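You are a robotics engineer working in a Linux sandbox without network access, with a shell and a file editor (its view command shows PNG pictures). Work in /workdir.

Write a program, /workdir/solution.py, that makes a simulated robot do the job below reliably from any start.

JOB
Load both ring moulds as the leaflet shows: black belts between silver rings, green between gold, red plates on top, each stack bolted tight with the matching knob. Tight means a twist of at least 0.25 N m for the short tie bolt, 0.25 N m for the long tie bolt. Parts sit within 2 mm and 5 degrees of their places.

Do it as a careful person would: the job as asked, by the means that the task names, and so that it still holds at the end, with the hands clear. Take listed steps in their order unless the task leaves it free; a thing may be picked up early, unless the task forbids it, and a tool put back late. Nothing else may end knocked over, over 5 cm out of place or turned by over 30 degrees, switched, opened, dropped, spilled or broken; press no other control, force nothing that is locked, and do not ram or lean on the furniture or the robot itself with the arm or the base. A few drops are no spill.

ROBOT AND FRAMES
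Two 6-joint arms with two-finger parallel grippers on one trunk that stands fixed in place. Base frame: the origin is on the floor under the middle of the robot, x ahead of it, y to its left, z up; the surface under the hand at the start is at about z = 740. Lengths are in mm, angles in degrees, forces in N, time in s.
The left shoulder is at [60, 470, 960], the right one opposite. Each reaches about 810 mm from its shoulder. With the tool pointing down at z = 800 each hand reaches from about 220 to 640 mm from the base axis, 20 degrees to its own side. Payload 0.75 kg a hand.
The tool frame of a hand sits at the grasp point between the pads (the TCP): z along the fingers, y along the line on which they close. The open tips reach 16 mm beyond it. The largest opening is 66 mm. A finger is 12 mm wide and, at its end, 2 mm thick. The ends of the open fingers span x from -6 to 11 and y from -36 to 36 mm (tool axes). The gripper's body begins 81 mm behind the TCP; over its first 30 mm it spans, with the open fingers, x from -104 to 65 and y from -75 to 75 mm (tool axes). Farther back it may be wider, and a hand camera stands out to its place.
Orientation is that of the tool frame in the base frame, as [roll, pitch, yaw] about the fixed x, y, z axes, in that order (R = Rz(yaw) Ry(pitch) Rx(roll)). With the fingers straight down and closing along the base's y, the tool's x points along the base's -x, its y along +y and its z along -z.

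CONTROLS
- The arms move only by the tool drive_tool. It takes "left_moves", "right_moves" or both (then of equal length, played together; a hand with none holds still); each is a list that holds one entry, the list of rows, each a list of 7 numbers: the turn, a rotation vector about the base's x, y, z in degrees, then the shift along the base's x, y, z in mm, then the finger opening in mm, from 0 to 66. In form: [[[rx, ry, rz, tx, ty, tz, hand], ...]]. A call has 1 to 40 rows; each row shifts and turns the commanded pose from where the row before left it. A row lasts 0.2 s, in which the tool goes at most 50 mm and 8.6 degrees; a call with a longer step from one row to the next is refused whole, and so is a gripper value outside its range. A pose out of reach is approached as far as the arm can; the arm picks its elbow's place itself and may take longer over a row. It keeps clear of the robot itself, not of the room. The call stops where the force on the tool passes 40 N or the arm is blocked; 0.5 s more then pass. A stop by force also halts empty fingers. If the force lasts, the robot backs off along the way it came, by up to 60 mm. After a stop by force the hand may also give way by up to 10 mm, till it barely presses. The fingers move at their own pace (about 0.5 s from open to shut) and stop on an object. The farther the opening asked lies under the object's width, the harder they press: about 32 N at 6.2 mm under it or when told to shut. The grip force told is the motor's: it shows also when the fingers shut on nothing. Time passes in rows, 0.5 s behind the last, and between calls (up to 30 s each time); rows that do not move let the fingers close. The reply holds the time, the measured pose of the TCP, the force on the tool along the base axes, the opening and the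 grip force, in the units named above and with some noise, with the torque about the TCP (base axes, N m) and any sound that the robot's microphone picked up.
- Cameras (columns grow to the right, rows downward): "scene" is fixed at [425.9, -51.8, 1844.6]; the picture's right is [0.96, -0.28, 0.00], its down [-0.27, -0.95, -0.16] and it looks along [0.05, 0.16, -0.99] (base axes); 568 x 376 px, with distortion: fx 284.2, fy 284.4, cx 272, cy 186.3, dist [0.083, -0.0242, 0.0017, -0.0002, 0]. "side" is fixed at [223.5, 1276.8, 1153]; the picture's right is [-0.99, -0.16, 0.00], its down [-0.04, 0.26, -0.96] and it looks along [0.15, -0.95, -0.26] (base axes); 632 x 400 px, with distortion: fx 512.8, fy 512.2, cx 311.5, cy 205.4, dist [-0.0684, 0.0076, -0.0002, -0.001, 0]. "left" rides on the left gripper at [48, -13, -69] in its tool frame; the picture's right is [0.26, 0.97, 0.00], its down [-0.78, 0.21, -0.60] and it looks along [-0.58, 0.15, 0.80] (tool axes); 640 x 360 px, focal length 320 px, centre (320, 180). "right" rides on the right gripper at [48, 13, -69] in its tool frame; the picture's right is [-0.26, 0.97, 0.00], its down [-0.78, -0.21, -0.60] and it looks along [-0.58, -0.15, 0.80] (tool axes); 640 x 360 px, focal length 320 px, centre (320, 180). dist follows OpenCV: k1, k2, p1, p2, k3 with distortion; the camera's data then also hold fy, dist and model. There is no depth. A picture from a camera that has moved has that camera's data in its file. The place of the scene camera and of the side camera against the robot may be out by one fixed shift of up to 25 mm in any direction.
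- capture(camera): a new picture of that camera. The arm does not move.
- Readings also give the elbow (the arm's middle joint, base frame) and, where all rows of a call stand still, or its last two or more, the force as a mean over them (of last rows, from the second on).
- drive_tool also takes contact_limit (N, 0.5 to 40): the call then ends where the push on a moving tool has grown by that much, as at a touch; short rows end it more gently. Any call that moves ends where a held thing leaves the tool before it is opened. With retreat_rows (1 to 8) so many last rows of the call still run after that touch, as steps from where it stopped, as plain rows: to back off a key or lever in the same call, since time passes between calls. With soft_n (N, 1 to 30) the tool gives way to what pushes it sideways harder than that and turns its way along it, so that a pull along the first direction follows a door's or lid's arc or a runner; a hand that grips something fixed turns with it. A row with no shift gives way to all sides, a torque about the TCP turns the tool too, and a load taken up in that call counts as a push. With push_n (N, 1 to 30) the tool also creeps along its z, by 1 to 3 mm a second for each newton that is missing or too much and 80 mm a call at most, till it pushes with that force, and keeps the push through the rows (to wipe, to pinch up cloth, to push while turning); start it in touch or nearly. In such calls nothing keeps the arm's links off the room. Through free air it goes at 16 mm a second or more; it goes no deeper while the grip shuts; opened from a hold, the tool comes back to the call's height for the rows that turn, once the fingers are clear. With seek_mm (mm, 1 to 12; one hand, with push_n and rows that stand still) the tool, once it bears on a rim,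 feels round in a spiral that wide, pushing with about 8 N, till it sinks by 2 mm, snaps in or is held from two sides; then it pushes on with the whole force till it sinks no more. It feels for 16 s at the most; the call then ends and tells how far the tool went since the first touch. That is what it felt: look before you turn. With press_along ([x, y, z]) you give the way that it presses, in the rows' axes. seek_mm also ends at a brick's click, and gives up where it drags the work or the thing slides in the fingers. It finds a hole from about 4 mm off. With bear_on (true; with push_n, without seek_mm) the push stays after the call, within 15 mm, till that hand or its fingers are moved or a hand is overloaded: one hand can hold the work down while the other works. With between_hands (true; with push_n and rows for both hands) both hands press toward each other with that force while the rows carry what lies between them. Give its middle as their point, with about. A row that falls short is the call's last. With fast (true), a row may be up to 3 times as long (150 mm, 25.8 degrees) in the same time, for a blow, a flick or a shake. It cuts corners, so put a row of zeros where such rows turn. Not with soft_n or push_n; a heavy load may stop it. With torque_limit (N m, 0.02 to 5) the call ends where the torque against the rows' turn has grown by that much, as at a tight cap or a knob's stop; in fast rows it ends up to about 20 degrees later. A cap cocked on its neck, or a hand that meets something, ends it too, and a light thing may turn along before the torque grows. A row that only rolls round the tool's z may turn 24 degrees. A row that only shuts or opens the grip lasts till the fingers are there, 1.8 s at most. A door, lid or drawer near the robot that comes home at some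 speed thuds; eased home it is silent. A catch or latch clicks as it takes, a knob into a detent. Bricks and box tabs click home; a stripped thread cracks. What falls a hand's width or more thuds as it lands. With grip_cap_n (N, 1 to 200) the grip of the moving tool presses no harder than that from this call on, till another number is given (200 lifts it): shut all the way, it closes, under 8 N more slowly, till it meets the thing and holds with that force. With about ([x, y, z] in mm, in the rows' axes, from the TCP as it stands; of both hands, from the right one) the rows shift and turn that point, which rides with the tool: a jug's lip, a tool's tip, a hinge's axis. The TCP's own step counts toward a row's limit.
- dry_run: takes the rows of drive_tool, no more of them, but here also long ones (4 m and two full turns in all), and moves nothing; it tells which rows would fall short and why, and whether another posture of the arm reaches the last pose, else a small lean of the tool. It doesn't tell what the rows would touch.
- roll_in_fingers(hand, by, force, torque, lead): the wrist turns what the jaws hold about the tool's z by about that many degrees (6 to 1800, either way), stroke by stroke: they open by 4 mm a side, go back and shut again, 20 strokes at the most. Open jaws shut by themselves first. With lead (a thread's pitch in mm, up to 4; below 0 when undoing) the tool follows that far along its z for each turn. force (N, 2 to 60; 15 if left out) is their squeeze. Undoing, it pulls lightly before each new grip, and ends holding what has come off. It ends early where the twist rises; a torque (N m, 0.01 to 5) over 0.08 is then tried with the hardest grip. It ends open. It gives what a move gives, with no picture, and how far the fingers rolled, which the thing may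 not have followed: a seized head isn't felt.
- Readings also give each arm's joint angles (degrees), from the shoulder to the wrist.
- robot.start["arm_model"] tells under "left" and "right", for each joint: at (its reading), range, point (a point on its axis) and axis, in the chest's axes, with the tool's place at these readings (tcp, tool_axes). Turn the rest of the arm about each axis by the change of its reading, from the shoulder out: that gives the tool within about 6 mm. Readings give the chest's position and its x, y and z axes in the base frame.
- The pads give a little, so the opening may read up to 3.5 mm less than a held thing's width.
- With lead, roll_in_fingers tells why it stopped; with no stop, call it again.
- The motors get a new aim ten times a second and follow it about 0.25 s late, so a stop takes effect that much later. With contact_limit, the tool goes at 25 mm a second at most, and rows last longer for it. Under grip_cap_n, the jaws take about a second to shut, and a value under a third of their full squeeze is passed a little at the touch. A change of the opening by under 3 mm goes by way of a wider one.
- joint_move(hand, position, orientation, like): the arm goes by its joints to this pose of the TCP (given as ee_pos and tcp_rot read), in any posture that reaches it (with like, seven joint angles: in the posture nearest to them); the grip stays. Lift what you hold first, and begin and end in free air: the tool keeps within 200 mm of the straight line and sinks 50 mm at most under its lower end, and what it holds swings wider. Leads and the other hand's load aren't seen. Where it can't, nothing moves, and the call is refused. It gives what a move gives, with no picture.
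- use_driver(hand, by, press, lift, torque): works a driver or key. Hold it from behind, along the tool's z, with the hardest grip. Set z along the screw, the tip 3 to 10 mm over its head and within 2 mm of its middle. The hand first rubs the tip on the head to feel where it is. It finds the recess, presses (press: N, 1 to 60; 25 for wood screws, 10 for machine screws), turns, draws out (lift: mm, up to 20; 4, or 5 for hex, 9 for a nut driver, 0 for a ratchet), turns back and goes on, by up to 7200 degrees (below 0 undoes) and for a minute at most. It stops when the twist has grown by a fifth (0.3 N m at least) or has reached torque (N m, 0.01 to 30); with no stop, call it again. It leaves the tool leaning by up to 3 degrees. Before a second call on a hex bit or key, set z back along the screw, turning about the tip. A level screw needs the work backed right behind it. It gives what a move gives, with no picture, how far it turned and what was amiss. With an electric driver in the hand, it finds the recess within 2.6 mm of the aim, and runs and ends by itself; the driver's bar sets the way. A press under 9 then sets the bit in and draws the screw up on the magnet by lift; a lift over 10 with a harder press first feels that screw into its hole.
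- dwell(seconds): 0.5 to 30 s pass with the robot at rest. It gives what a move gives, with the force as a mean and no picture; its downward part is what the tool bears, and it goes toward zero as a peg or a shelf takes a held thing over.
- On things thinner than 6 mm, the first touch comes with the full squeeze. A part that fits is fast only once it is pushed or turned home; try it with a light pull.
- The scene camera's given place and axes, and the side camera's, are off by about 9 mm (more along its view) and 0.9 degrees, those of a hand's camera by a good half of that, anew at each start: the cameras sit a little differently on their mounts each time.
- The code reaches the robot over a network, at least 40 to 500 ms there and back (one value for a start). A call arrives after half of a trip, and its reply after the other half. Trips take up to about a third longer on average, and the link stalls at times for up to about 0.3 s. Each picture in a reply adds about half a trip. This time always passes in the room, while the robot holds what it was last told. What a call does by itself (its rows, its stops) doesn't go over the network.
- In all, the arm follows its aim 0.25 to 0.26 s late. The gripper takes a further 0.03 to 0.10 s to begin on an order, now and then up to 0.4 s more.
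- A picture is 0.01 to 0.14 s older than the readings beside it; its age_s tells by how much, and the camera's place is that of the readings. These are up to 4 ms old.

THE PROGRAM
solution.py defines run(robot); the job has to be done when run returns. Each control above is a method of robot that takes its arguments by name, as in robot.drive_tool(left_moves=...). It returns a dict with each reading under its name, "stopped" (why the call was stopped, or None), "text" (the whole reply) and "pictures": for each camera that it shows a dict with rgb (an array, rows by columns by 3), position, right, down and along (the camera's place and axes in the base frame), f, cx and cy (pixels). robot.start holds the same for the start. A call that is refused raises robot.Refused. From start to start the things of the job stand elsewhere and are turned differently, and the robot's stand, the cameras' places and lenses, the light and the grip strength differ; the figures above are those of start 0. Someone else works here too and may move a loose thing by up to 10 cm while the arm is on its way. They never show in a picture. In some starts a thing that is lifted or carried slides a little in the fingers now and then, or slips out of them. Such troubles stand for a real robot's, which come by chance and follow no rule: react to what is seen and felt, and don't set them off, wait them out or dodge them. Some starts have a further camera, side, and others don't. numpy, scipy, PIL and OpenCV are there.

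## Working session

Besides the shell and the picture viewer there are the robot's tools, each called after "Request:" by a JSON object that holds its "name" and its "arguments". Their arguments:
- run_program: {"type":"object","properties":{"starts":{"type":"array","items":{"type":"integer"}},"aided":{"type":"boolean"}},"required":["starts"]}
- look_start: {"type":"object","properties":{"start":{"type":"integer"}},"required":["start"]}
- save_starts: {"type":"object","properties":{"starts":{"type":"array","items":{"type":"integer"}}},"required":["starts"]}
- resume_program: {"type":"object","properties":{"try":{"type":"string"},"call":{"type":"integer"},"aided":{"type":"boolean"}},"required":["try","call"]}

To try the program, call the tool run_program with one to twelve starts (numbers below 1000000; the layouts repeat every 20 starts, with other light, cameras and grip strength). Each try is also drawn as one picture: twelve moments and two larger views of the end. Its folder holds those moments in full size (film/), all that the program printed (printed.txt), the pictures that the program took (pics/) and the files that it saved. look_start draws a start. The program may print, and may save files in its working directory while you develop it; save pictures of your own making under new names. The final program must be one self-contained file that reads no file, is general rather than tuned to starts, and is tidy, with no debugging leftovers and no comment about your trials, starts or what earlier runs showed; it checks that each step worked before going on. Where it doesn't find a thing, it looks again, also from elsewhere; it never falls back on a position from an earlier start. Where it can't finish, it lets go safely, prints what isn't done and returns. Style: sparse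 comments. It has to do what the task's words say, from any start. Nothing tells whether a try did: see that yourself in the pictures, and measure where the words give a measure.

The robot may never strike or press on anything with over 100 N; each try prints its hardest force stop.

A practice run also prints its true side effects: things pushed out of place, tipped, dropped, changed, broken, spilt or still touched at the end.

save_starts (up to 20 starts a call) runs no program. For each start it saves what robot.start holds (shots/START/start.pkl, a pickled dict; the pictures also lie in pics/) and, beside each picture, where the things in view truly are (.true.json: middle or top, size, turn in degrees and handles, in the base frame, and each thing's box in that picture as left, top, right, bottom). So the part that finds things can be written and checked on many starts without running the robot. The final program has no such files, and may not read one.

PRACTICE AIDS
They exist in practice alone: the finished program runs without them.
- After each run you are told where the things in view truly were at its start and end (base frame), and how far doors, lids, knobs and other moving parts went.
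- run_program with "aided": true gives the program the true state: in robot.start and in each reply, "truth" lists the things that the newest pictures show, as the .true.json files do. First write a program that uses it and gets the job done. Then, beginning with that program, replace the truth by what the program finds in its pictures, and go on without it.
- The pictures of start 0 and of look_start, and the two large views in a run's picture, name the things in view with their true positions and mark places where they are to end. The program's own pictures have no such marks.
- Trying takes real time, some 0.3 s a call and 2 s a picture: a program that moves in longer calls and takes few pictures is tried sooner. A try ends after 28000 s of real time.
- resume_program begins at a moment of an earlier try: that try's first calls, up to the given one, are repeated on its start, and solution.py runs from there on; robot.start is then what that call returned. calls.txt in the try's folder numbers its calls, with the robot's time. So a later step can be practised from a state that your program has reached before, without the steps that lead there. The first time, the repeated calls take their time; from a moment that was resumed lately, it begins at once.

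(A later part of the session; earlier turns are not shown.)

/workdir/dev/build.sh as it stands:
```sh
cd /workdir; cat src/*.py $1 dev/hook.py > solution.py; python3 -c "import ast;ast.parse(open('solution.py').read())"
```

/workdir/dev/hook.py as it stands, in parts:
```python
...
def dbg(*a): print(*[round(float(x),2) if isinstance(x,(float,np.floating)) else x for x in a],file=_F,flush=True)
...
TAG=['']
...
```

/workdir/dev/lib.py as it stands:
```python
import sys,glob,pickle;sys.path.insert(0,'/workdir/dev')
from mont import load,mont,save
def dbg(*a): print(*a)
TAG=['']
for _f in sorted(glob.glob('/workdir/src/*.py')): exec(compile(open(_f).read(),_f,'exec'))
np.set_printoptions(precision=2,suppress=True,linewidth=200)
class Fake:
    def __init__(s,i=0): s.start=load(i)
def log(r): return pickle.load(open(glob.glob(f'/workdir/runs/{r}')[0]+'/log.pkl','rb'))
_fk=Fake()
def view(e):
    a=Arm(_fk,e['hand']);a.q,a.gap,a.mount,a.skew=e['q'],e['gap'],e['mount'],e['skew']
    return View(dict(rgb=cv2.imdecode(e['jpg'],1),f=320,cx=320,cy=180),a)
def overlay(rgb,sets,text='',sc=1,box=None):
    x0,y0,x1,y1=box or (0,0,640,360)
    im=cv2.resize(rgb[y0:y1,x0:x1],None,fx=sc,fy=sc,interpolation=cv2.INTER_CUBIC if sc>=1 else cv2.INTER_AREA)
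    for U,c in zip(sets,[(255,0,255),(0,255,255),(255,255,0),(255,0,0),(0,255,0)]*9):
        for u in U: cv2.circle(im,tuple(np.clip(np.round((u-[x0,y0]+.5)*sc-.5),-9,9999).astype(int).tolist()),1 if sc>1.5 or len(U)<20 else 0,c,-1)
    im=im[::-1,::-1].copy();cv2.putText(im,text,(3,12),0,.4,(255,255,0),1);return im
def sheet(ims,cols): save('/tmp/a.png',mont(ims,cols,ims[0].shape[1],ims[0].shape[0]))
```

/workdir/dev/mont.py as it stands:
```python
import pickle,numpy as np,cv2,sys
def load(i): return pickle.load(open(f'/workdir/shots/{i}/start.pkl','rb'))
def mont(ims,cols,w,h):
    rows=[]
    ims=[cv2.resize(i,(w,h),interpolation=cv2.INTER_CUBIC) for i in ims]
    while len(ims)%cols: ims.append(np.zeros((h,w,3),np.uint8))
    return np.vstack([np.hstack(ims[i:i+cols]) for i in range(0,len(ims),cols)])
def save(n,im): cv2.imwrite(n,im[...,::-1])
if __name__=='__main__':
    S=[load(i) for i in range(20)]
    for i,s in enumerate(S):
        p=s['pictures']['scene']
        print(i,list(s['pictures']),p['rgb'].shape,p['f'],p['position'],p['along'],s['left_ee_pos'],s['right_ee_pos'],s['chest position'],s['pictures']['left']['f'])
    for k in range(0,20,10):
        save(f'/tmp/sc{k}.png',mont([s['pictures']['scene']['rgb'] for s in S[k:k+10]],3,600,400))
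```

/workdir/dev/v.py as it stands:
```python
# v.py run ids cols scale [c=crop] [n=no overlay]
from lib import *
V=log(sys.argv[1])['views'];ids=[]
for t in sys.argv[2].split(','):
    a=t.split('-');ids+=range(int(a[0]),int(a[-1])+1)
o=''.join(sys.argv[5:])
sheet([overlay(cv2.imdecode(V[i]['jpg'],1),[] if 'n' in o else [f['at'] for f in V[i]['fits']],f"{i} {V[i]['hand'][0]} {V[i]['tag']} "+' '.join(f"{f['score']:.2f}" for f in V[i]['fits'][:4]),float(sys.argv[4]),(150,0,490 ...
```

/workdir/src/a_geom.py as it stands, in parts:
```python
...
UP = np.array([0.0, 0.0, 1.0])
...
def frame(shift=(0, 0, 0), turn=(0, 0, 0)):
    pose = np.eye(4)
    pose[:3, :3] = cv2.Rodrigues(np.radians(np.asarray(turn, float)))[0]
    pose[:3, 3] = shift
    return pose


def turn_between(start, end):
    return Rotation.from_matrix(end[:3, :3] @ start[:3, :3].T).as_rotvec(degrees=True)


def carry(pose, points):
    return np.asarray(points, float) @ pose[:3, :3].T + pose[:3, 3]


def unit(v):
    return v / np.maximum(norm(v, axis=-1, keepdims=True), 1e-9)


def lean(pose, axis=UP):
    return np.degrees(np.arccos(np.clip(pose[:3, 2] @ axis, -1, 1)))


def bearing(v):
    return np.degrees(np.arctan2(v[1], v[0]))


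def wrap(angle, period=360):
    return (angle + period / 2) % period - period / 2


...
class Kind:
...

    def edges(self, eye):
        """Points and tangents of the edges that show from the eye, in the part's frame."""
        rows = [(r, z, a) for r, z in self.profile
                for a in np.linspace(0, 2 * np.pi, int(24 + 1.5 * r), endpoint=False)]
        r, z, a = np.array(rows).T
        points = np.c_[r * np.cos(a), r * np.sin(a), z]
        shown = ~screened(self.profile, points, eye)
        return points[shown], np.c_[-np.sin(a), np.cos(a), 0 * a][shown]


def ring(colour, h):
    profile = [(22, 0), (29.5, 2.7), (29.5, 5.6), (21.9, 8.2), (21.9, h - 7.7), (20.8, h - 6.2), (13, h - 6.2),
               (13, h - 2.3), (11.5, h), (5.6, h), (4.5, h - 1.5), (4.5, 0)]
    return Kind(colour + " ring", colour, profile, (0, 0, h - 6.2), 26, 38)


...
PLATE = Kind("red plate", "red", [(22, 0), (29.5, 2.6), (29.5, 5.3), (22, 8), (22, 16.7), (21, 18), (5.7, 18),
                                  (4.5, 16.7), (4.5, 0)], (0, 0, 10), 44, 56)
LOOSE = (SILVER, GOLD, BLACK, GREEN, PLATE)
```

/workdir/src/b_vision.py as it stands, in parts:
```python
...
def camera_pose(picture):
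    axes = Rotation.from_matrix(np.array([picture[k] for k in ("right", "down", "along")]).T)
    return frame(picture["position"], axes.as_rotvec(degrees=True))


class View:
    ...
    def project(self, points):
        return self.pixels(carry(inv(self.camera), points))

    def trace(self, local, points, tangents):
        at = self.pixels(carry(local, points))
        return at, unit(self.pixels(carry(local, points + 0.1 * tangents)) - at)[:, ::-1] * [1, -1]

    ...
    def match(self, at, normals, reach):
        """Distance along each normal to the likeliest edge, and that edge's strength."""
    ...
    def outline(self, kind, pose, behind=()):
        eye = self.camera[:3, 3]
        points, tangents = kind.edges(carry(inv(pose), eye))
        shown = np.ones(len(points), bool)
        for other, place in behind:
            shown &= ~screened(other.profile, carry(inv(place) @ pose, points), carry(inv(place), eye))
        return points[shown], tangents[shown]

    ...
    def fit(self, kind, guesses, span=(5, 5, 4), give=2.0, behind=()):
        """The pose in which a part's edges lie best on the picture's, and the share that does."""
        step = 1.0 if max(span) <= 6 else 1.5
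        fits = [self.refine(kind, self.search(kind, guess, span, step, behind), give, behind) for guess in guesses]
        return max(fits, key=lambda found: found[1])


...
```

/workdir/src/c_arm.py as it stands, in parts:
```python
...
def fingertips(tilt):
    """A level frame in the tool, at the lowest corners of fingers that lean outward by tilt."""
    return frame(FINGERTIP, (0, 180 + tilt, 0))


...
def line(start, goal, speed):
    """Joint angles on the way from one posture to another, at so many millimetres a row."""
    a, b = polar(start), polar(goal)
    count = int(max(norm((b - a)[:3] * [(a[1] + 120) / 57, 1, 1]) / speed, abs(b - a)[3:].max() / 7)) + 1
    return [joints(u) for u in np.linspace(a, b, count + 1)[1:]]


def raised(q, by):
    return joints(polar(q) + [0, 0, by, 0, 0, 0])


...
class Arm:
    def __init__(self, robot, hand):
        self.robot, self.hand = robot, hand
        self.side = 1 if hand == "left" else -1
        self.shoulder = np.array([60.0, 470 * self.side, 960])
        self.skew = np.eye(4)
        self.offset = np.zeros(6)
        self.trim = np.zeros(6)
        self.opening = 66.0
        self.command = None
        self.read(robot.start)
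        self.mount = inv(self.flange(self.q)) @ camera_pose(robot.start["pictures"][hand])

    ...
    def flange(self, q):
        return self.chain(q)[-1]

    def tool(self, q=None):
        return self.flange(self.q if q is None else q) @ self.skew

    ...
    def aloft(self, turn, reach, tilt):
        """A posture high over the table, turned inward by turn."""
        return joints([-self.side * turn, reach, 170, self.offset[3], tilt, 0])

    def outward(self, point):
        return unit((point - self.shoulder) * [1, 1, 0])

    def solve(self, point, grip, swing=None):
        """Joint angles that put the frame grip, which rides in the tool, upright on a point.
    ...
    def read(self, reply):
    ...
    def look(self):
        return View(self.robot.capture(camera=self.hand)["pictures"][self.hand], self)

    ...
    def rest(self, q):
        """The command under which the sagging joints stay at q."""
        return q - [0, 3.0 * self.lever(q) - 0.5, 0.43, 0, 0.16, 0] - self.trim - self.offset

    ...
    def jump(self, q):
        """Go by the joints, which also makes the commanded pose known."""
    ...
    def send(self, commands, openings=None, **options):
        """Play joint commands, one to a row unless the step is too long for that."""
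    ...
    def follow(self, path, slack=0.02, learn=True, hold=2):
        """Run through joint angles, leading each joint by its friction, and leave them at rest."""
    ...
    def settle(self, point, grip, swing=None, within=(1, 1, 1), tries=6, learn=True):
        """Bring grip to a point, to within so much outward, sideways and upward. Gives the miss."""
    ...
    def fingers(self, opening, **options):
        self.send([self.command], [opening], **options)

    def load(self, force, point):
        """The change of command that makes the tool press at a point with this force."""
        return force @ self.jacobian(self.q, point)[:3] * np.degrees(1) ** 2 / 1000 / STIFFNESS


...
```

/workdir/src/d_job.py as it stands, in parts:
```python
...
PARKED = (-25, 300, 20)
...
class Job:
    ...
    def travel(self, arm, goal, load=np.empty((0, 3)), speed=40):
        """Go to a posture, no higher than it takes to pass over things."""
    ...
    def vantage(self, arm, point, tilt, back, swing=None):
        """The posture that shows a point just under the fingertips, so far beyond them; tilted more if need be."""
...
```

```bash
cd /workdir
cd dev && python3 - <<'E'
from lib import *
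ims=[]
for r in ('016_start9','016_start0'):
  V=log(r)['views']
  for i,c in ((25,(322,172)),(27,(314,160)),(30,(330,135)),(32,(320,135)),(33,(315,140)),(28,(285,150))):
    if r[-1]=='0' and i in(28,33,27,32):continue
    im=cv2.imdecode(V[i]['jpg'],1)
    if i<29: im=(255*(im/255.)**.6).astype(np.uint8)
    ims.append(overlay(im,[],str(i),3.2,(c[0]-75,c[1]-85,c[0]+75,c[1]+65)))
sheet(ims,4)
E
```

```text
(no output)
```

View /tmp/a.png

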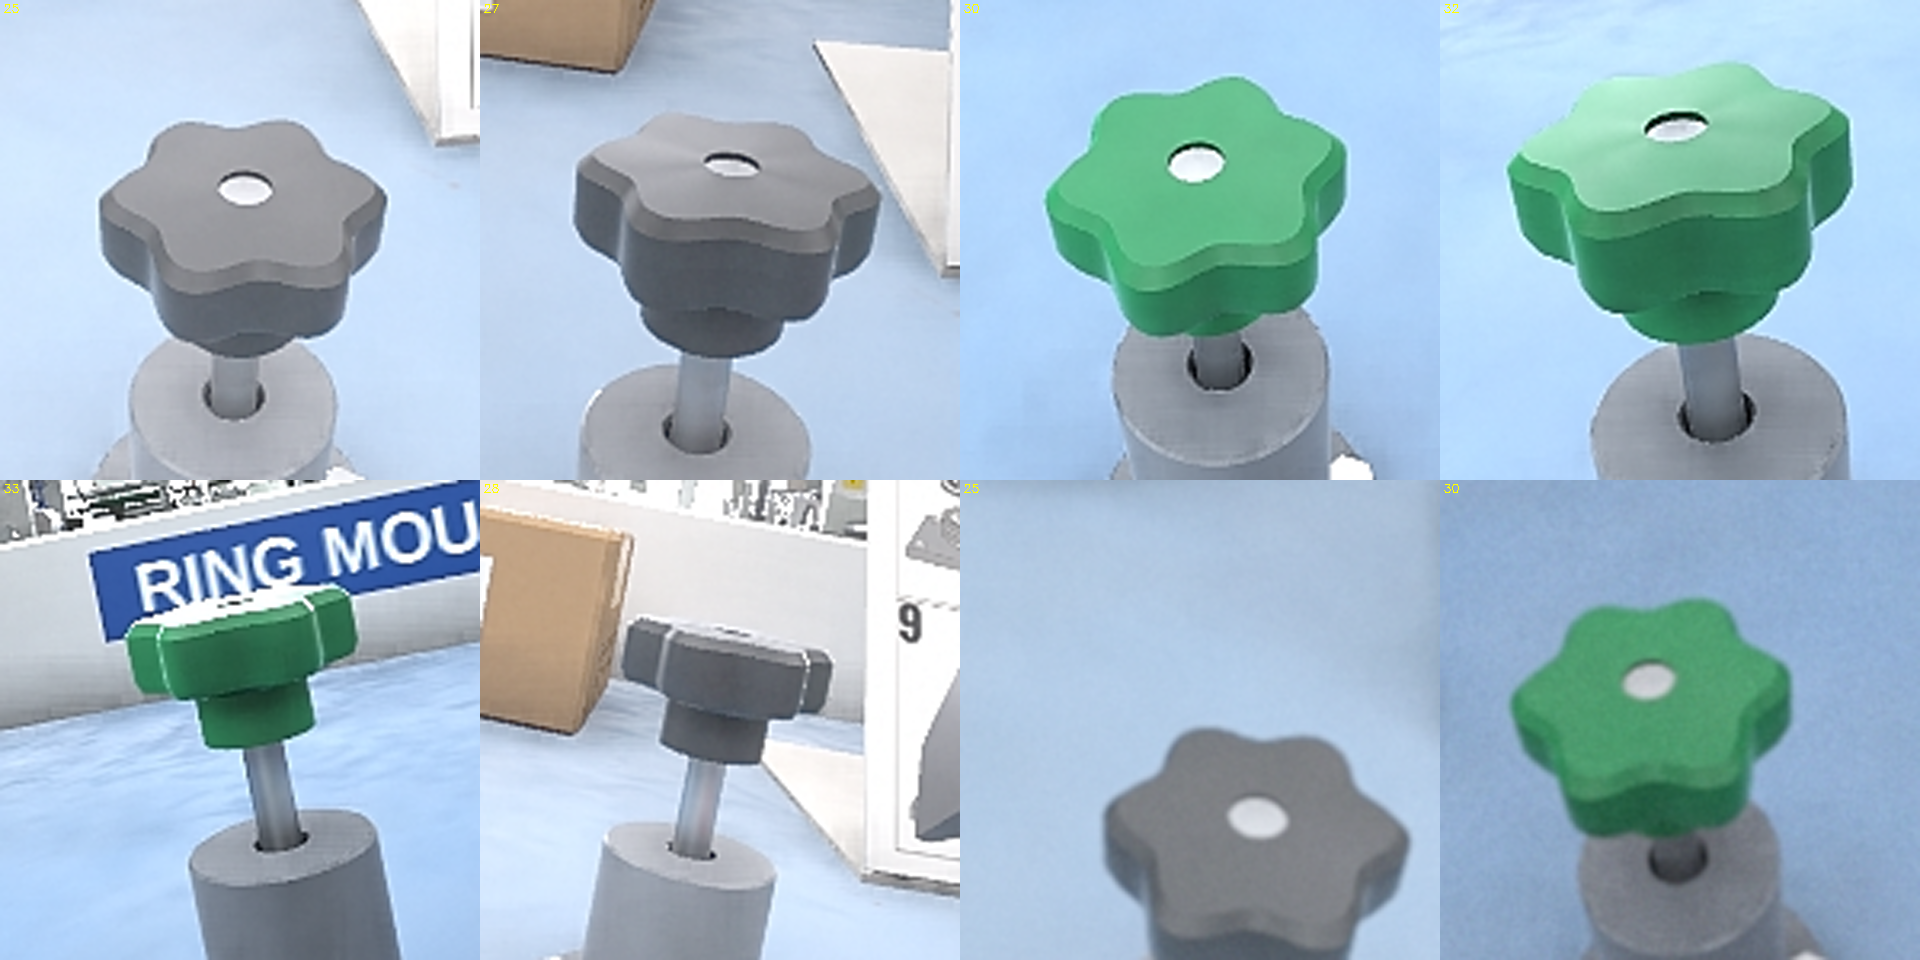

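```bash
cd /workdir/dev && cat > knob.py <<'E'
from lib import *
G=dict(a=18.2,b=1.8,z0=10,z1=20.5,z2=22,s=.93,rd=4,zd=23,rh=10,rs=4,c=0.)
names=list(G)
def model(g,eye,sel=None):
    a,b,z0,z1,z2,s,rd,zd,rh,rs,c=g
    t=np.radians(np.arange(0,360,1.));u=np.c_[np.cos(t),np.sin(t),0*t];star=u*(a+b*np.cos(6*t)+c*np.cos(12*t))[:,None]
    P=[];D=[];I=[]
    tang=lambda c:unit(np.roll(c,-1,0)-np.roll(c,1,0))
    for i,(cv,z,st) in enumerate(((star,z0,3),(star,z1,3),(star*s,z2,3),(u*rd,zd,12),(u*rh,0,6))):
        P.append((cv+UP*z)[::st]);D.append(tang(cv)[::st]);I+=[i]*len(P[-1])
    ks=[]
    for j,(cv,za,zb) in enumerate(((star,z0,z1),(u*rh,0,z0),(u*rs,-16,0))):
        f=np.cross(tang(cv),eye-cv)[:,2]>0
        ks.append(np.flatnonzero(f!=np.roll(f,1)) if sel is None else sel[j])
        for k in ks[-1]: P.append(cv[k]+UP*np.linspace(za,zb,12)[1:-1,None]);D.append(np.tile(UP,(10,1)));I+=[5+j]*10
    P,D=np.vstack(P),np.vstack(D)
    if sel is not None: return P
    ray=unit(eye-P);Q=P[:,None]+ray[:,None]*np.arange(.5,60,.5)[:,None]
    r=norm(Q[...,:2],axis=-1)+.1;th=np.arctan2(Q[...,1],Q[...,0]);z=Q[...,2]
    hid=((r<(a+b*np.cos(6*th)+c*np.cos(12*th))*np.interp(z,[z1,z2],[1,s]))&(z>z0)&(z<z2)|(r<rh)&(z>0)&(z<z0)).any(1)
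    return P,D,~hid,ks,np.array(I)
class K:
    profile=[]
    def edges(s,eye): P,D,ok,*_=model(g,eye);return P[ok],D[ok]
g=np.array(list(G.values()),float)
OFF={'left':[-1.05,0.39,-0.16,0.27,0.11,0.21,0.19,-0.27,0.18,-2.24,-2.38,1.89],'right':[-0.8,0.5,0.09,-0.05,0.14,0.06,0.36,-0.01,-0.19,-2.6,-0.16,0.55]}
V=log('016_start9')['views'];sets=[]
for ids,c in((range(24,29),[632,336,789]),(range(29,34),[644,-384,811])):
    vs=[]
    for i in ids:
        e=V[i];o=np.array(OFF[e['hand']]);e['q']=e['q']+o[6:];e['skew']=frame(o[:3],o[3:6]);vs.append(view(e))
    p,s=vs[1].fit(K(),[frame(c,UP*y) for y in (0,15,30,45)],(20,20,10),4);print(p[:3,3],s,lean(p))
    ps=[v.fit(K(),[p],(3,3,3),2) for v in vs];print([(q[:3,3],round(s,2)) for q,s in ps])
    sets.append((vs,[q for q,_ in ps]))
vs=sets[0][0]+sets[1][0];ps=sets[0][1]+sets[1][1]
for reach in (3,3,2,2,2,1.5,1.5,1,1,1):
    M=[]
    for v,p in zip(vs,ps):
        eye=carry(inv(p),v.camera[:3,3]);P,D,ok,ks,I=model(g,eye);at,n=v.trace(inv(v.camera)@p,P[ok],D[ok]);off,st=v.match(at,n,reach)
        M.append((eye,ks,ok,at+n*off[:,None],n,np.sqrt(np.minimum(st/15,1))/(1+(off/(.7*reach))**2)))
    def err(x):
        gg=x[:len(g)];R=[(gg-g)*.3];PP=[p@frame(d[:3],d[3:]) for p,d in zip(ps,x[len(g):].reshape(-1,6))]
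        for i,(v,p,(eye,ks,ok,tg,n,w)) in enumerate(zip(vs,PP,M)):
            R.append(((v.project(carry(p,model(gg,eye,ks)[ok]))-tg)*n).sum(1)*w)
            m=PP[i//5*5+1];R.append(np.r_[(p-m)[:3,3],turn_between(p,m)*3]*2)
        return np.concatenate(R)
    x=least_squares(err,np.r_[g,np.zeros(60)],max_nfev=3).x;ps=[p@frame(d[:3],d[3:]) for p,d in zip(ps,x[len(g):].reshape(-1,6))];g=x[:len(g)]
print(dict(zip(names,g.round(2).tolist())))
for p in ps: print(p[:3,3],np.degrees(p[:2,2]),bearing(p[:3,0]).round(1))
ims=[]
for v,p in list(zip(vs,ps))[1:9]:
    c=v.project(carry(p,[0,0,8])).astype(int);ims.append(overlay(v.rgb,[v.project(carry(p,v.outline(K(),p)[0]))],'',3.5,(c[0]-60,c[1]-55,c[0]+60,c[1]+55)))
sheet(ims,4)
SO=Kind('socket','black',[(22,0),(22,4),(15,4),(15,30),(4.8,30),(4.8,0)],0,0,0)
for i,h in((1,32),(2,32),(6,54),(5,54)):
  best=[]
  for hh in range(h-8,h+3,2):
    for r in (14,15,16):
      SO.profile=[(22,0),(22,4),(r,4),(r,hh),(4.8,hh),(4.8,0)];p,s=vs[i].fit(SO,[frame(ps[i][:3,3]*[1,1,0]+UP*740)],(4,4,4));best.append((round(s,2),hh,r,p[:3,3].round(1).tolist()))
  print(sorted(best)[-3:])
E
time python3 knob.py
```

```text
[651.02 355.23 795.81] 0.23812569383643836 1.667617171643301
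[(array([651.72, 354.26, 795.07]), np.float64(0.67)), (array([651.61, 355.21, 796.21]), np.float64(0.53)), (array([652.5 , 355.12, 796.87]), np.float64(0.51)), (array([651.08, 355.56, 797.37]), np.float64(0.46)), (array([652.41, 355.12, 797.82]), np.float64(0.59))]
[ 648.34 -368.04  809.78] 0.5914285714285714 0.33778332726485233
[(array([ 647.74, -369.17,  808.8 ]), np.float64(0.73)), (array([ 648.04, -368.04,  810.  ]), np.float64(0.57)), (array([ 649.75, -367.79,  810.7 ]), np.float64(0.54)), (array([ 648.9 , -367.83,  811.47]), np.float64(0.57)), (array([ 646.66, -367.66,  813.09]), np.float64(0.57))]
{'a': 17.85, 'b': 1.9, 'z0': 11.87, 'z1': 20.94, 'z2': 23.01, 's': 0.9, 'rd': 3.71, 'zd': 23.23, 'rh': 9.87, 'rs': 3.67, 'c': 0.03}
[649.6  355.5  797.41] [-0.21  0.02] 29.8
[649.38 355.43 797.36] [-0.22  0.03] 29.8
[649.52 355.48 797.51] [-0.22  0.04] 29.8
[649.25 355.64 797.51] [-0.21  0.06] 29.7
[649.46 355.56 797.52] [-0.25  0.05] 29.8
[ 644.71 -367.91  812.63] [-0.16 -0.15] 29.4
[ 644.63 -367.61  812.45] [-0.13 -0.16] 29.4
[ 644.57 -367.86  812.39] [-0.12 -0.18] 29.4
[ 644.49 -367.77  812.78] [-0.11 -0.2 ] 29.4
[ 644.48 -367.76  812.33] [-0.18 -0.15] 29.4
[(np.float64(0.28), 32, 15, [641.3, 356.9, 747.0]), (np.float64(0.31), 24, 14, [641.4, 357.0, 746.8]), (np.float64(0.41), 34, 14, [640.1, 355.3, 753.9])]
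[(np.float64(0.34), 32, 16, [648.5, 355.8, 746.7]), (np.float64(0.41), 30, 16, [648.9, 355.6, 748.4]), (np.float64(0.61), 34, 16, [643.0, 356.4, 748.1])]
[(np.float64(0.54), 50, 16, [640.3, -366.9, 750.3]), (np.float64(0.54), 54, 16, [639.4, -368.1, 747.1]), (np.float64(0.55), 56, 16, [639.7, -368.3, 744.9])]
[(np.float64(0.48), 54, 15, [636.3, -363.9, 757.5]), (np.float64(0.48), 54, 16, [638.0, -365.2, 750.8]), (np.float64(0.52), 56, 16, [639.3, -364.9, 748.0])]
real	0m15.632s
user	0m18.632s
sys	0m0.176s
```

View /tmp/a.png

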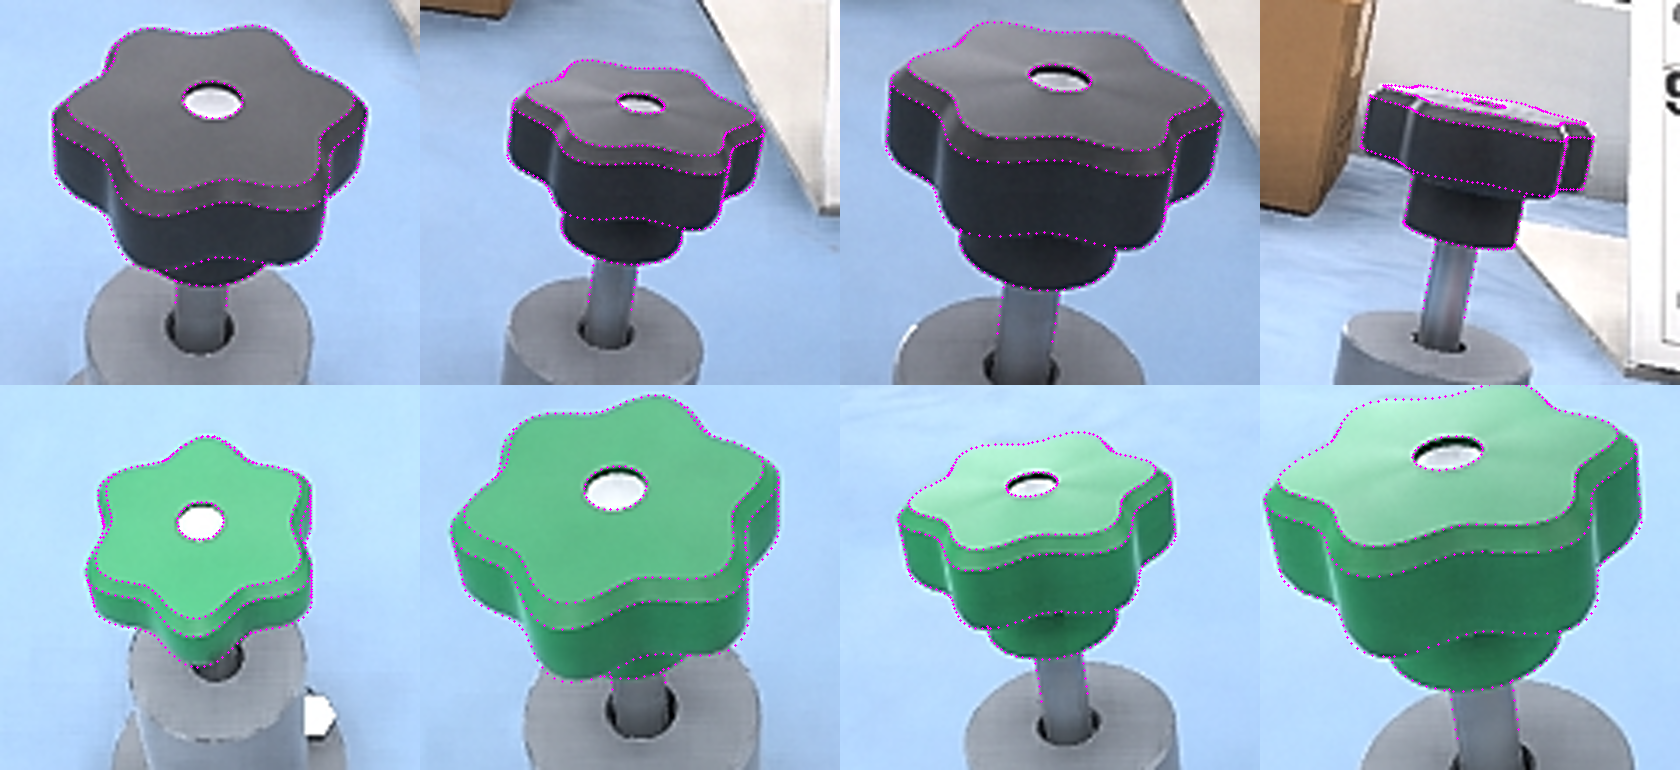

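```bash
cd /workdir
python3 - <<'E'
s=open('src/a_geom.py').read()
if 'class Bolt' not in s:
  s=s.replace('''def ring(colour, h):''','''class Bolt(Kind):
    """A tie bolt; its frame lies under the hub, with x toward a lobe of the knob."""

    def __init__(self, name, colour, length):
        profile = [(0, -length), (3.7, -length), (3.7, 0), (10, 0), (10, 12), (19, 12), (19, 23), (0, 23)]
        super().__init__(name, colour, profile, (0, 0, 16.5), 36, 54)
        self.length = length

    def grip(self, tilt, side=1):
        return frame((2.5, 0, 7), (0, 180 + tilt, 0)) @ frame(np.negative(self.grip_at))

    def edges(self, eye):
        a = np.radians(np.arange(0, 360, 2))
        circle = np.c_[np.cos(a), np.sin(a), 0 * a]
        star = circle * (18.1 + 1.9 * np.cos(6 * a))[:, None]
        lines = [star[::2] + UP * 12, star[::2] + UP * 21.2, 0.9 * star[::2] + UP * 23.3,
                 3.75 * circle[::5] + UP * 23.5, 10 * circle[::3]]
        for curve, low, high in ((star, 12.5, 21), (10 * circle, 1, 12), (3.7 * circle, 2 - self.length, 0)):
            facing = np.cross(np.gradient(curve, axis=0), eye - curve)[:, 2] > 0
            lines += [p + UP * np.arange(low, high, 1.2)[:, None] for p in curve[facing != np.roll(facing, 1)]]
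        points, tangents = np.vstack(lines), unit(np.vstack([np.gradient(c, axis=0) for c in lines]))
        ray = unit(eye - points)
        enter = np.maximum(-points[:, 2:] / np.maximum(ray[:, 2:], 0.05), 0)
        x, y, z = (points[:, None] + ray[:, None] * (enter + np.arange(0.7, 42, 1.2))[..., None]).T
        lobes = (18 + 1.9 * np.cos(6 * np.arctan2(y, x))) * np.interp(z, [21.2, 23.3], [1, 0.9])
        shown = ~((np.hypot(x, y) < np.where(z < 12, 9.9, lobes)) & (z > 0) & (z < 23.3)).any(0)
        return points[shown], tangents[shown]


def ring(colour, h):''')
  s=s.replace('''    def edges(self, eye):
        """Points''','''    def grip(self, tilt, side=1):
        """The part's frame in a tool that holds it, leaning outward by tilt."""
        return fingertips(tilt) @ frame(np.multiply(self.grip_at, [-1, -side, -1]))

    def edges(self, eye):
        """Points''')
  s=s.replace('''LOOSE = (''','''SHORT, LONG = Bolt("short tie bolt", "black", 55), Bolt("long tie bolt", "green", 70)
LOOSE = (''')
  open('src/a_geom.py','w').write(s)
s=open('src/c_arm.py').read()
s=s.replace('''        self.read(robot.start)
        self.mount = inv(self.flange(self.q)) @ camera_pose(robot.start["pictures"][hand])''','''        self.read(robot.capture(camera=hand))
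        self.mount = inv(self.flange(self.q)) @ camera_pose(self.reply["pictures"][hand])''')
open('src/c_arm.py','w').write(s)
s=open('dev/lib.py').read()
if 'capture' not in s: s=s.replace("s.start=load(i)\n","s.start=load(i)\n    def capture(s,camera): return s.start\n")
open('dev/lib.py','w').write(s)
E
tail -22 runs/017_start0/calls.txt | cut -c1-150
cd dev; python3 - <<'E'
from lib import *
V=log('017_start0')['views']
L=V[137];R=V[131]
print(L['hand'],R['hand'])
open('/tmp/state0.py','w').write(f'''
def restore(robot):
    job=Job(robot)
    for arm,m,(mo,sk,of),top,so in zip(job.arms,job.moulds,{[[e[k].tolist() for k in ('mount','skew','offset')] for e in (L,R)]},[[527.6,98.6,809.7],[538.5,-8.6,812.3]],[[574,398,806],[570,-328,828]]):
        arm.mount,arm.skew,arm.offset=np.array(mo),np.array(sk),np.array(of);arm.read(arm.reply)
        m.arm=arm;m.top=frame(top);m.top_kind=PLATE;m.socket=np.array(so,float);m.tilt=26
        arm.jump(arm.aloft(*PARKED))
    return job
''')
E
```

```text
464 786.9 s drive_tool
465 791.0 s drive_tool
466 791.1 s capture
467 792.7 s drive_tool
468 793.9 s drive_tool
469 795.4 s drive_tool
470 795.5 s capture
471 797.0 s drive_tool
472 798.3 s drive_tool
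473 799.9 s drive_tool
474 800.1 s capture
475 805.3 s drive_tool
476 805.4 s capture
477 809.2 s drive_tool
478 809.3 s capture
479 811.3 s drive_tool
480 811.4 s capture
481 812.4 s drive_tool
482 814.0 s drive_tool
483 814.1 s capture
484 815.8 s drive_tool
485 818.6 s drive_tool
left right
```

```bash
cd /workdir && cat /tmp/state0.py > /tmp/e2.py && cat >> /tmp/e2.py <<'E'

def run(robot):
    job=restore(robot);m=job.moulds[0];arm=m.arm;kind=SHORT;TAG[0]='bolt'
    seat=m.top[:3,3]+UP*18
    for tilt in range(4,50,2):
        qs=[arm.solve(seat+UP*h,kind.grip(tilt),s) for h,s in((0,33),(0,-33),(15,33),(15,-33),(85,0))]
        if all(q is not None and q[2]>38 for q in qs): break
    dbg('tilt',tilt);tilt=max(tilt,22);grip=kind.grip(tilt)
    job.travel(arm,job.vantage(arm,m.socket,15,70))
    pose,s=arm.look().fit(kind,[frame(m.socket-UP*17,UP*a) for a in(0,15,30,45)],(24,24,10),3)
    swing=wrap(bearing(pose[:3,0])-bearing(arm.outward(pose[:3,3])),60)
    arm.follow(line(arm.q,arm.reach(pose[:3,3]+UP*24,grip,swing),15))
    pose,s=arm.look().fit(kind,[frame(pose[:3,3],UP*bearing(pose[:3,0]))])
    p=pose[:3,3]
    arm.settle(p,grip,swing)
    arm.look().fit(kind,[pose])
    arm.fingers(0);dbg('gap',arm.gap)
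    arm.look().fit(kind,[pose])
    arm.follow(line(arm.q,raised(arm.q,70),8),learn=False)
    job.travel(arm,arm.reach(seat+UP*80,grip,0),carry(grip,[[0,0,-62]]),30)
    pose,s=arm.look().fit(kind,[arm.tool()@grip],give=6)
    held=inv(arm.tool())@pose;dbg('held',(inv(grip)@held))
    o=job.arms[1];job.busy=o
    job.travel(o,job.vantage(o,seat+UP*40,55,170));job.busy=arm
    o.look();robot.capture(camera='side')
    arm.settle(seat+UP*68,held,0,(.6,.6,1.5),8);o.look()
    for h in range(60,-10,-8):
        arm.follow(line(arm.q,arm.reach(seat+UP*h,held,0),4),learn=False)
        dbg(h,(arm.tool()@held)[:3,3]-seat,arm.reply['left_wrist_force'])
        if h%16==12: o.look()
        if (arm.tool()@held)[2,3]-seat[2]>h+8: break
    arm.send([arm.rest(arm.q)]*2,[0,54])
    pose=arm.tool()@held
    for i in range(14):
        pose,s=arm.look().fit(kind,[frame(pose[:3,3],UP*bearing(pose[:3,0]))],(3,3,3))
        p=pose[:3,3];swing=wrap(bearing(pose[:3,0])-bearing(arm.outward(p))-10,60)+10
        dbg('knob',p-seat,swing)
        arm.follow([arm.reach(p,grip,a) for a in np.linspace(wrap(bearing((arm.tool()@grip)[:3,0])-bearing(arm.outward(p))),swing,9)],learn=False)
        dbg('  at',(arm.tool()@grip)[:3,3]-p)
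        arm.fingers(0)
        path=[arm.reach(p-UP*(0 if i<4 else 12),grip,a) for a in np.linspace(swing,-30,20)]
        arm.send([arm.rest(q) for q in path+path[-1:]*2],torque_limit=.4)
        dbg('  gap',arm.gap,'lag',arm.q-path[-1],(arm.tool()@grip)[:3,3]-p,arm.reply['left_moment'],arm.reply['left_wrist_force'],arm.reply.get('sound'))
        if i in(0,13): dbg(arm.reply['text']);o.look()
        arm.send([arm.rest(arm.q)]*2,[0,54])
        pose=frame(p,UP*bearing((arm.tool()@grip)[:3,0]))
E
sh dev/build.sh /tmp/e2.py
```

```text
(no output)
```

Request:
{"name": "resume_program", "arguments": {"try": "017_start0", "call": 476, "aided": true}}

```text
start 0: the program crashed; ended at 806 s after 1 calls; force stops 0; side effects: none; picture: runs/018_start0/film.png
truly, at the start (base frame, mm): narrow raw belt middle [371.0, 432.0, 744.0], turned -168.0 degrees; narrow mould ring middle [372.0, -79.0, 749.0], turned -73.0 degrees; narrow raw belt middle [673.0, -210.0, 744.0], turned -69.0 degrees; narrow mould ring middle [509.0, -252.0, 749.0], turned -96.0 degrees; narrow raw belt middle [389.0, 242.0, 744.0], turned -64.0 degrees; narrow mould ring middle [604.0, -126.0, 749.0], turned -89.0 degrees; narrow raw belt middle [396.0, 141.0, 744.0], turned -94.0 degrees; closing plate middle [493.0, 315.0, 749.0], turned -106.0 degrees; wide raw belt middle [576.0, 205.0, 746.0], turned -96.0 degrees; wide mould ring middle [520.0, -349.0, 752.0], turned -69.0 degrees; wide raw belt middle [503.0, 433.0, 746.0], turned -84.0 degrees; wide mould ring middle [376.0, -223.0, 752.0], turned -91.0 degrees; wide raw belt middle [417.0, -326.0, 746.0], turned -72.0 degrees; wide mould ring middle [503.0, -121.0, 752.0], turned -118.0 degrees; wide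 raw belt middle [584.0, 294.0, 746.0], turned -92.0 degrees; closing plate middle [386.0, 336.0, 749.0], turned -64.0 degrees
truly, at the end (base frame, mm): narrow raw belt middle [498.0, 273.0, 744.0], turned 146.0 degrees; narrow mould ring middle [540.0, 105.0, 778.0], turned -50.0 degrees; narrow raw belt middle [672.0, -210.0, 744.0], turned -69.0 degrees; narrow mould ring middle [540.0, 105.0, 803.0], turned -41.0 degrees; narrow raw belt middle [540.0, 105.0, 779.0], turned -62.0 degrees; narrow mould ring middle [540.0, 105.0, 790.0], turned -39.0 degrees; narrow raw belt middle [540.0, 105.0, 766.0], turned -83.0 degrees; closing plate middle [540.0, 105.0, 815.0], turned -124.0 degrees; wide raw belt middle [540.0, -5.0, 786.0], turned -143.0 degrees; wide mould ring middle [540.0, -6.0, 821.0], turned -40.0 degrees; wide raw belt middle [503.0, 433.0, 746.0], turned -84.0 degrees; wide mould ring middle [539.0, -6.0, 803.0], turned -87.0 degrees; wide raw belt middle [540.0, -5.0, 769.0], turned -41.0 degrees; wide mould ring middle [540.0, -5.0, 785.0], turned -113.0 degrees; wide raw belt middle [542.0, -5.0, 827.0], turned -140.0 degrees; closing plate middle [386.0, 336.0, 749.0], turned -64.0 degrees
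Traceback (most recent call last):
  File "solution.py", line 1029, in run
    try: _run(robot)
         ~~~~^^^^^^^
  File "solution.py", line 959, in run
    job=restore(robot);m=job.moulds[0];arm=m.arm;kind=SHORT;TAG[0]='bolt'
  File "solution.py", line 951, in restore
    job=Job(robot)
  File "solution.py", line 627, in __init__
    self.arms = [Arm(robot, "left"), Arm(robot, "right")]
                 ~~~^^^^^^^^^^^^^^^
  File "solution.py", line 439, in __init__
    self.read(robot.capture(camera=hand))
    ~~~~~~~~~^^^^^^^^^^^^^^^^^^^^^^^^^^^^
  File "solution.py", line 501, in read
    self.gap = reply[self.hand + "_opening"]
               ~~~~~^^^^^^^^^^^^^^^^^^^^^^^^
KeyError: 'left_opening'
```

```bash
cd /workdir; ls runs | tail -2; cat runs/018*/dbg.txt | cut -c1-420
```

```text
017_start9
018_start0
cpu 0.79
```

```bash
cd /workdir && python3 - <<'E'
s=open('src/c_arm.py').read()
s=s.replace('''        self.read(robot.capture(camera=hand))
        self.mount = inv(self.flange(self.q)) @ camera_pose(self.reply["pictures"][hand])''','''        self.read(robot.start)
        self.mount = inv(self.flange(self.q)) @ camera_pose(robot.start["pictures"][hand])''')
open('src/c_arm.py','w').write(s)
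for f in ('/tmp/state0.py','/tmp/e2.py'):
    s=open(f).read()
    if 'dwell' not in s: s=s.replace("    job=Job(robot)\n","    robot.start=dict(robot.dwell(seconds=.5),pictures={h:robot.capture(camera=h)['pictures'][h] for h in('left','right')});dbg(list(robot.start))\n    job=Job(robot)\n")
    open(f,'w').write(s)
E
sh dev/build.sh /tmp/e2.py
```

```text
(no output)
```

Request:
{"name": "resume_program", "arguments": {"try": "017_start0", "call": 476, "aided": true}}

```text
start 0: the program ran to its end; ended at 1014 s after 112 calls; force stops 0; side effects: none; picture: runs/019_start0/film.png
truly, at the start (base frame, mm): narrow raw belt middle [371.0, 432.0, 744.0], turned -168.0 degrees; narrow mould ring middle [372.0, -79.0, 749.0], turned -73.0 degrees; narrow raw belt middle [673.0, -210.0, 744.0], turned -69.0 degrees; narrow mould ring middle [509.0, -252.0, 749.0], turned -96.0 degrees; narrow raw belt middle [389.0, 242.0, 744.0], turned -64.0 degrees; narrow mould ring middle [604.0, -126.0, 749.0], turned -89.0 degrees; narrow raw belt middle [396.0, 141.0, 744.0], turned -94.0 degrees; closing plate middle [493.0, 315.0, 749.0], turned -106.0 degrees; wide raw belt middle [576.0, 205.0, 746.0], turned -96.0 degrees; wide mould ring middle [520.0, -349.0, 752.0], turned -69.0 degrees; wide raw belt middle [503.0, 433.0, 746.0], turned -84.0 degrees; wide mould ring middle [376.0, -223.0, 752.0], turned -91.0 degrees; wide raw belt middle [417.0, -326.0, 746.0], turned -72.0 degrees; wide mould ring middle [503.0, -121.0, 752.0], turned -118.0 degrees; wide raw belt middle [584.0, 294.0, 746.0], turned -92.0 degrees; closing plate middle [386.0, 336.0, 749.0], turned -64.0 degrees
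truly, at the end (base frame, mm): narrow raw belt middle [498.0, 273.0, 744.0], turned 146.0 degrees; narrow mould ring middle [540.0, 105.0, 778.0], turned -50.0 degrees; narrow raw belt middle [672.0, -210.0, 744.0], turned -69.0 degrees; narrow mould ring middle [540.0, 105.0, 803.0], turned -41.0 degrees; narrow raw belt middle [540.0, 105.0, 779.0], turned -62.0 degrees; narrow mould ring middle [540.0, 105.0, 790.0], turned -39.0 degrees; narrow raw belt middle [540.0, 105.0, 766.0], turned -83.0 degrees; closing plate middle [540.0, 105.0, 815.0], turned -124.0 degrees; wide raw belt middle [540.0, -5.0, 786.0], turned -143.0 degrees; wide mould ring middle [540.0, -6.0, 821.0], turned -40.0 degrees; wide raw belt middle [503.0, 433.0, 746.0], turned -84.0 degrees; wide mould ring middle [539.0, -6.0, 803.0], turned -87.0 degrees; wide raw belt middle [540.0, -5.0, 769.0], turned -41.0 degrees; wide mould ring middle [540.0, -5.0, 785.0], turned -113.0 degrees; wide raw belt middle [542.0, -5.0, 827.0], turned -140.0 degrees; closing plate middle [386.0, 336.0, 749.0], turned -64.0 degrees
```

```bash
cd /workdir; d=$(ls -d runs/* | tail -1); echo $d; cat $d/dbg.txt | cut -c1-420
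```

```text
runs/019_start0
['stopped', 'text', 'clock', 'left_ee_pos', 'left_tcp_rot', 'left_wrist_force', 'left_mean force', 'left_moment', 'left_opening', 'left_grip_force', 'left_joint angles', 'left_elbow', 'right_ee_pos', 'right_tcp_rot', 'right_wrist_force', 'right_mean force', 'right_moment', 'right_opening', 'right_grip_force', 'right_joint angles', 'right_elbow', 'chest position', 'chest axes', 'truth', 'pictures']
tilt 10
   v0 short tie bolt [584.3 406.9 795.4] d [10.3  8.9  6.4] lean [-0.4 -0.2] sc 0.58
   v1 short tie bolt [582.3 405.7 796.8] d [-2.  -1.2  1.4] lean [ 0.  -0.1] sc 0.67
   settle [582.3 405.7 796.8] miss [-0.3  0.5 -0.2] calls 1
   v2 short tie bolt [582.5 405.4 797.2] d [ 0.2 -0.3  0.4] lean [-0.1 -0.2] sc 0.58
gap 35.4
   v3 short tie bolt [583.1 406.1 797.3] d [0.8 0.4 0.4] lean [0.1 0.2] sc 0.58
   v4 short tie bolt [526.2  98.5 907.5] d [ 0.8 -0.6  0.5] lean [-0.3  0.7] sc 0.72
held [[ 1.  -0.  -0.   1.1]
 [ 0.   1.   0.   0. ]
 [ 0.  -0.   1.   0.5]
 [ 0.   0.   0.   1. ]]
   settle [527.6  98.6 895.7] miss [ 0.5 -0.1 -0.4] calls 5
60 [-0.6  1.2 58.6] [-3.3, 4.3, -3.1]
52 [ 0.1  0.3 51.6] [-0.1, -0.6, -2.1]
44 [ 0.9 -0.4 43.9] [2.6, -2.0, -0.2]
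36 [ 0.8  0.2 34.7] [-1.8, 1.1, -2.0]
28 [ 1.1  0.2 28. ] [3.4, -2.6, -1.3]
20 [-0.5  0.9 19.3] [-4.4, 2.9, -1.4]
12 [ 0.3  0.7 12.2] [-5.1, 3.2, -1.7]
4 [ 0.9 -0.2  5.1] [0.5, 0.5, -1.8]
-4 [ 1.3 -0.6  3.7] [-5.5, 4.1, 3.0]
   v12 short tie bolt [528.4  98.5 831.9] d [-0.4  0.2  0.5] lean [-0.2 -0. ] sc 0.52
knob [ 0.8 -0.1  4.2] 0.6
  at [ 0.4  2.7 -0.1]
  gap 35.4 lag [-0.2 -1.1  0.9  0.5 -0.4 -0.1] [-1.4  0.3  5.7] [0.15, 0.12, -0.08] [-4.5, 2.8, -0.1] None
clock: 868.5
left_ee_pos: [537.4, 99.2, 861.8]
left_tcp_rot: [176.7, 24.2, 112.3]
left_wrist_force: [-4.5, 2.8, -0.1]
left_mean force: [-7.08, 4.67, 0.5]
left_moment: [0.15, 0.12, -0.08]
left_opening: 35.4
left_grip_force: 32.1
left_joint angles: [34.5, 42.2, 0.0, 67.0, 13.3, 49.3, -39.3]
left_elbow: [262.0, 331.2, 1142.1]
right_ee_pos: [420.7, -33.4, 924.6]
right_tcp_rot: [176.2, 56.6, -134.1]
right_wrist_force: [0.9, 0.0, -0.8]
right_mean force: [0.29, 0.17, -0.4]
right_moment: [0.02, -0.01, 0.01]
right_opening: 66.0
right_grip_force: 0.1
right_joint angles: [50.5, 21.0, 0.0, 107.0, 1.0, -4.6, 1.5]
right_elbow: [163.9, -343.9, 1219.0]
left joints allow a turn about the tool's z of: [130.0, -210.0]
chest position: [0.2, 0.0, 960.0]
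chest axes: [[1.0, 0.0, 0.0], [0.0, 1.0, 0.0], [0.0, 0.0, 1.0]]
   v14 short tie bolt [527.4  97.8 831.8] d [-1.  -0.7 -0.1] lean [-0.2  0. ] sc 0.56
knob [-0.2 -0.8  4.1] 30.36
  at [-1.8 -0.1  1. ]
  gap 35.4 lag [-0.1 -0.8  1.4  0.3 -1.3 -0.4] [-0.6  1.   0.8] [0.04, -0.18, 0.1] [-3.6, 2.1, -0.6] None
   v15 short tie bolt [527.9  97.6 831.7] d [ 0.5 -0.1 -0.1] lean [-0.3  0. ] sc 0.56
knob [ 0.3 -1.   4. ] 28.5
  at [-1.6  0.2 -0.8]
  gap 35.7 lag [-0.2 -0.4  1.   0.2 -1.1 -0.3] [-0.6 -0.1 -0.8] [-0.08, -0.21, 0.07] [-6.7, 4.2, 0.0] None
   v16 short tie bolt [527.6  97.6 831.2] d [-0.2 -0.  -0.5] lean [-0.2  0. ] sc 0.57
knob [ 0.  -1.   3.5] 27.98
  at [-0.5 -0.2 -1.6]
  gap 35.4 lag [-0.1 -0.3  1.   0.3 -1.  -0.3] [-0.9  0.9 -1.9] [-0.04, -0.26, 0.05] [-6.2, 3.7, 0.7] None
   v17 short tie bolt [527.5  97.6 831.3] d [-0.1 -0.   0.2] lean [-0.2  0. ] sc 0.58
knob [-0.1 -1.   3.6] 30.86
  at [-0.9  1.3 -1.2]
  gap 35.4 lag [-0.1 -1.1  0.5 -0.  -0.4 -0.1] [ 0.7 -1.1 -3.7] [0.04, -0.13, 0.05] [-9.3, 6.5, 3.5] None
   v18 short tie bolt [527.5  97.6 831. ] d [-0.   0.1 -0.3] lean [-0.3 -0.1] sc 0.57
knob [-0.1 -1.   3.3] 28.39
  at [-2.   1.3 -2.6]
  gap 35.1 lag [-0.2 -1.   0.6  0.6 -0.7 -0.8] [ 0.7 -0.9 -5. ] [-0.11, -0.14, 0.09] [-9.3, 5.4, 2.0] None
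   v19 short tie bolt [527.5  97.7 830.8] d [-0.   0.1 -0.2] lean [-0.2 -0.1] sc 0.58
knob [-0.1 -0.9  3.1] 24.56
  at [-0.6 -0.6  0.1]
  gap 35.4 lag [-0.2 -1.2  0.3  0.4 -0.2 -0.8] [ 0.9 -1.9 -1.6] [-0.07, -0.18, 0.05] [-10.1, 6.2, 4.0] None
   v20 short tie bolt [527.4  97.7 830.7] d [-0.1 -0.  -0.1] lean [-0.2 -0.1] sc 0.59
knob [-0.2 -0.9  3. ] 32.28
  at [-1.8 -0.1 -1.1]
  gap 35.4 lag [-0.2 -1.   0.4  0.5 -0.3 -0.8] [ 0.8 -0.5 -3.9] [0.02, -0.15, 0.05] [-9.7, 6.8, 4.3] None
   v21 short tie bolt [527.7  97.6 830.5] d [ 0.3 -0.1 -0.2] lean [-0.3 -0. ] sc 0.59
knob [ 0.1 -1.   2.8] 28.22
  at [-0.9  0.3 -2.7]
  gap 35.1 lag [-0.3 -1.   0.6  0.5 -0.7 -0.9] [ 0.6 -1.7 -5.1] [-0.07, -0.12, 0.09] [-6.3, 4.4, 0.8] None
   v22 short tie bolt [527.4  97.4 830.2] d [-0.3 -0.2 -0.2] lean [-0.2 -0. ] sc 0.59
knob [-0.2 -1.2  2.5] 24.61
  at [-0.3 -0.2 -3. ]
  gap 35.1 lag [-0.1 -1.1  0.7  0.2 -0.5 -0.5] [ 0.4 -0.5 -4.3] [-0.07, -0.19, 0.03] [-10.5, 6.8, 2.9] None
   v23 short tie bolt [527.5  97.6 830.2] d [ 0.1  0.2 -0.1] lean [-0.2 -0. ] sc 0.61
knob [-0.1 -1.   2.5] 33.22
  at [-0.4 -2.4 -1.3]
  gap 35.4 lag [-0.2 -1.1  0.5  0.5 -0.5 -0.9] [ 0.8 -1.4 -3.1] [-0.09, -0.09, 0.12] [-10.5, 7.5, 5.2] None
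   v24 short tie bolt [527.4  97.5 830. ] d [-0.  -0.1 -0.2] lean [-0.2  0. ] sc 0.59
knob [-0.2 -1.1  2.3] 27.7
  at [-2.1 -1.  -2. ]
  gap 35.1 lag [-0.1 -1.1  0.8  0.1 -0.9 -0.3] [ 0.8 -1.4 -4.1] [-0.01, -0.09, 0.08] [-9.0, 5.8, 2.6] None
   v25 short tie bolt [528.1  97.  829.1] d [ 0.7 -0.4 -0.9] lean [-0.5 -0.2] sc 0.28
knob [ 0.5 -1.6  1.4] 22.62
  at [-1.6 -1.7 -2.3]
  gap 35.1 lag [-0.1 -1.1  0.8 -0.1 -0.7 -0.2] [ 0.1 -1.4 -4.4] [-0.04, -0.13, 0.06] [-9.6, 6.0, 2.7] None
   v26 short tie bolt [527.6  97.4 829.4] d [-0.5  0.4  0.3] lean [-0.3 -0.1] sc 0.58
knob [ 0.  -1.2  1.7] 29.82
  at [-2.3 -0.8 -1.5]
  gap 35.1 lag [-0.1 -1.1  0.7  0.1 -0.6 -0.4] [ 0.4 -1.  -4.1] [-0.07, -0.12, 0.06] [-10.5, 7.7, 3.6] None
clock: 1012.2
left_ee_pos: [538.2, 97.2, 849.6]
left_tcp_rot: [176.8, 24.7, 112.6]
left_wrist_force: [-10.5, 7.7, 3.6]
left_mean force: [-10.23, 6.56, 3.99]
left_moment: [-0.07, -0.12, 0.06]
left_opening: 35.1
left_grip_force: 32.0
left_joint angles: [34.6, 43.3, 0.0, 67.6, 14.1, 47.2, -39.7]
left_elbow: [265.1, 329.1, 1138.0]
right_ee_pos: [420.8, -33.1, 925.2]
right_tcp_rot: [176.2, 56.6, -134.1]
right_wrist_force: [0.4, -0.1, 0.6]
right_mean force: [-0.29, 0.0, -0.19]
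right_moment: [-0.01, 0.02, 0.02]
right_opening: 66.0
right_grip_force: 0.0
right_joint angles: [50.5, 20.9, 0.0, 107.0, 1.1, -4.5, 1.4]
right_elbow: [164.0, -345.1, 1219.0]
left joints allow a turn about the tool's z of: [130.0, -210.0]
chest position: [0.1, 0.0, 960.0]
chest axes: [[1.0, 0.0, 0.0001], [0.0, 1.0, 0.0], [-0.0001, 0.0, 1.0]]
cpu 3.4
```

```bash
cd /workdir/dev && python3 v.py 019_start0 3,4,5,6,13,25 3 1
```

```text
(no output)
```

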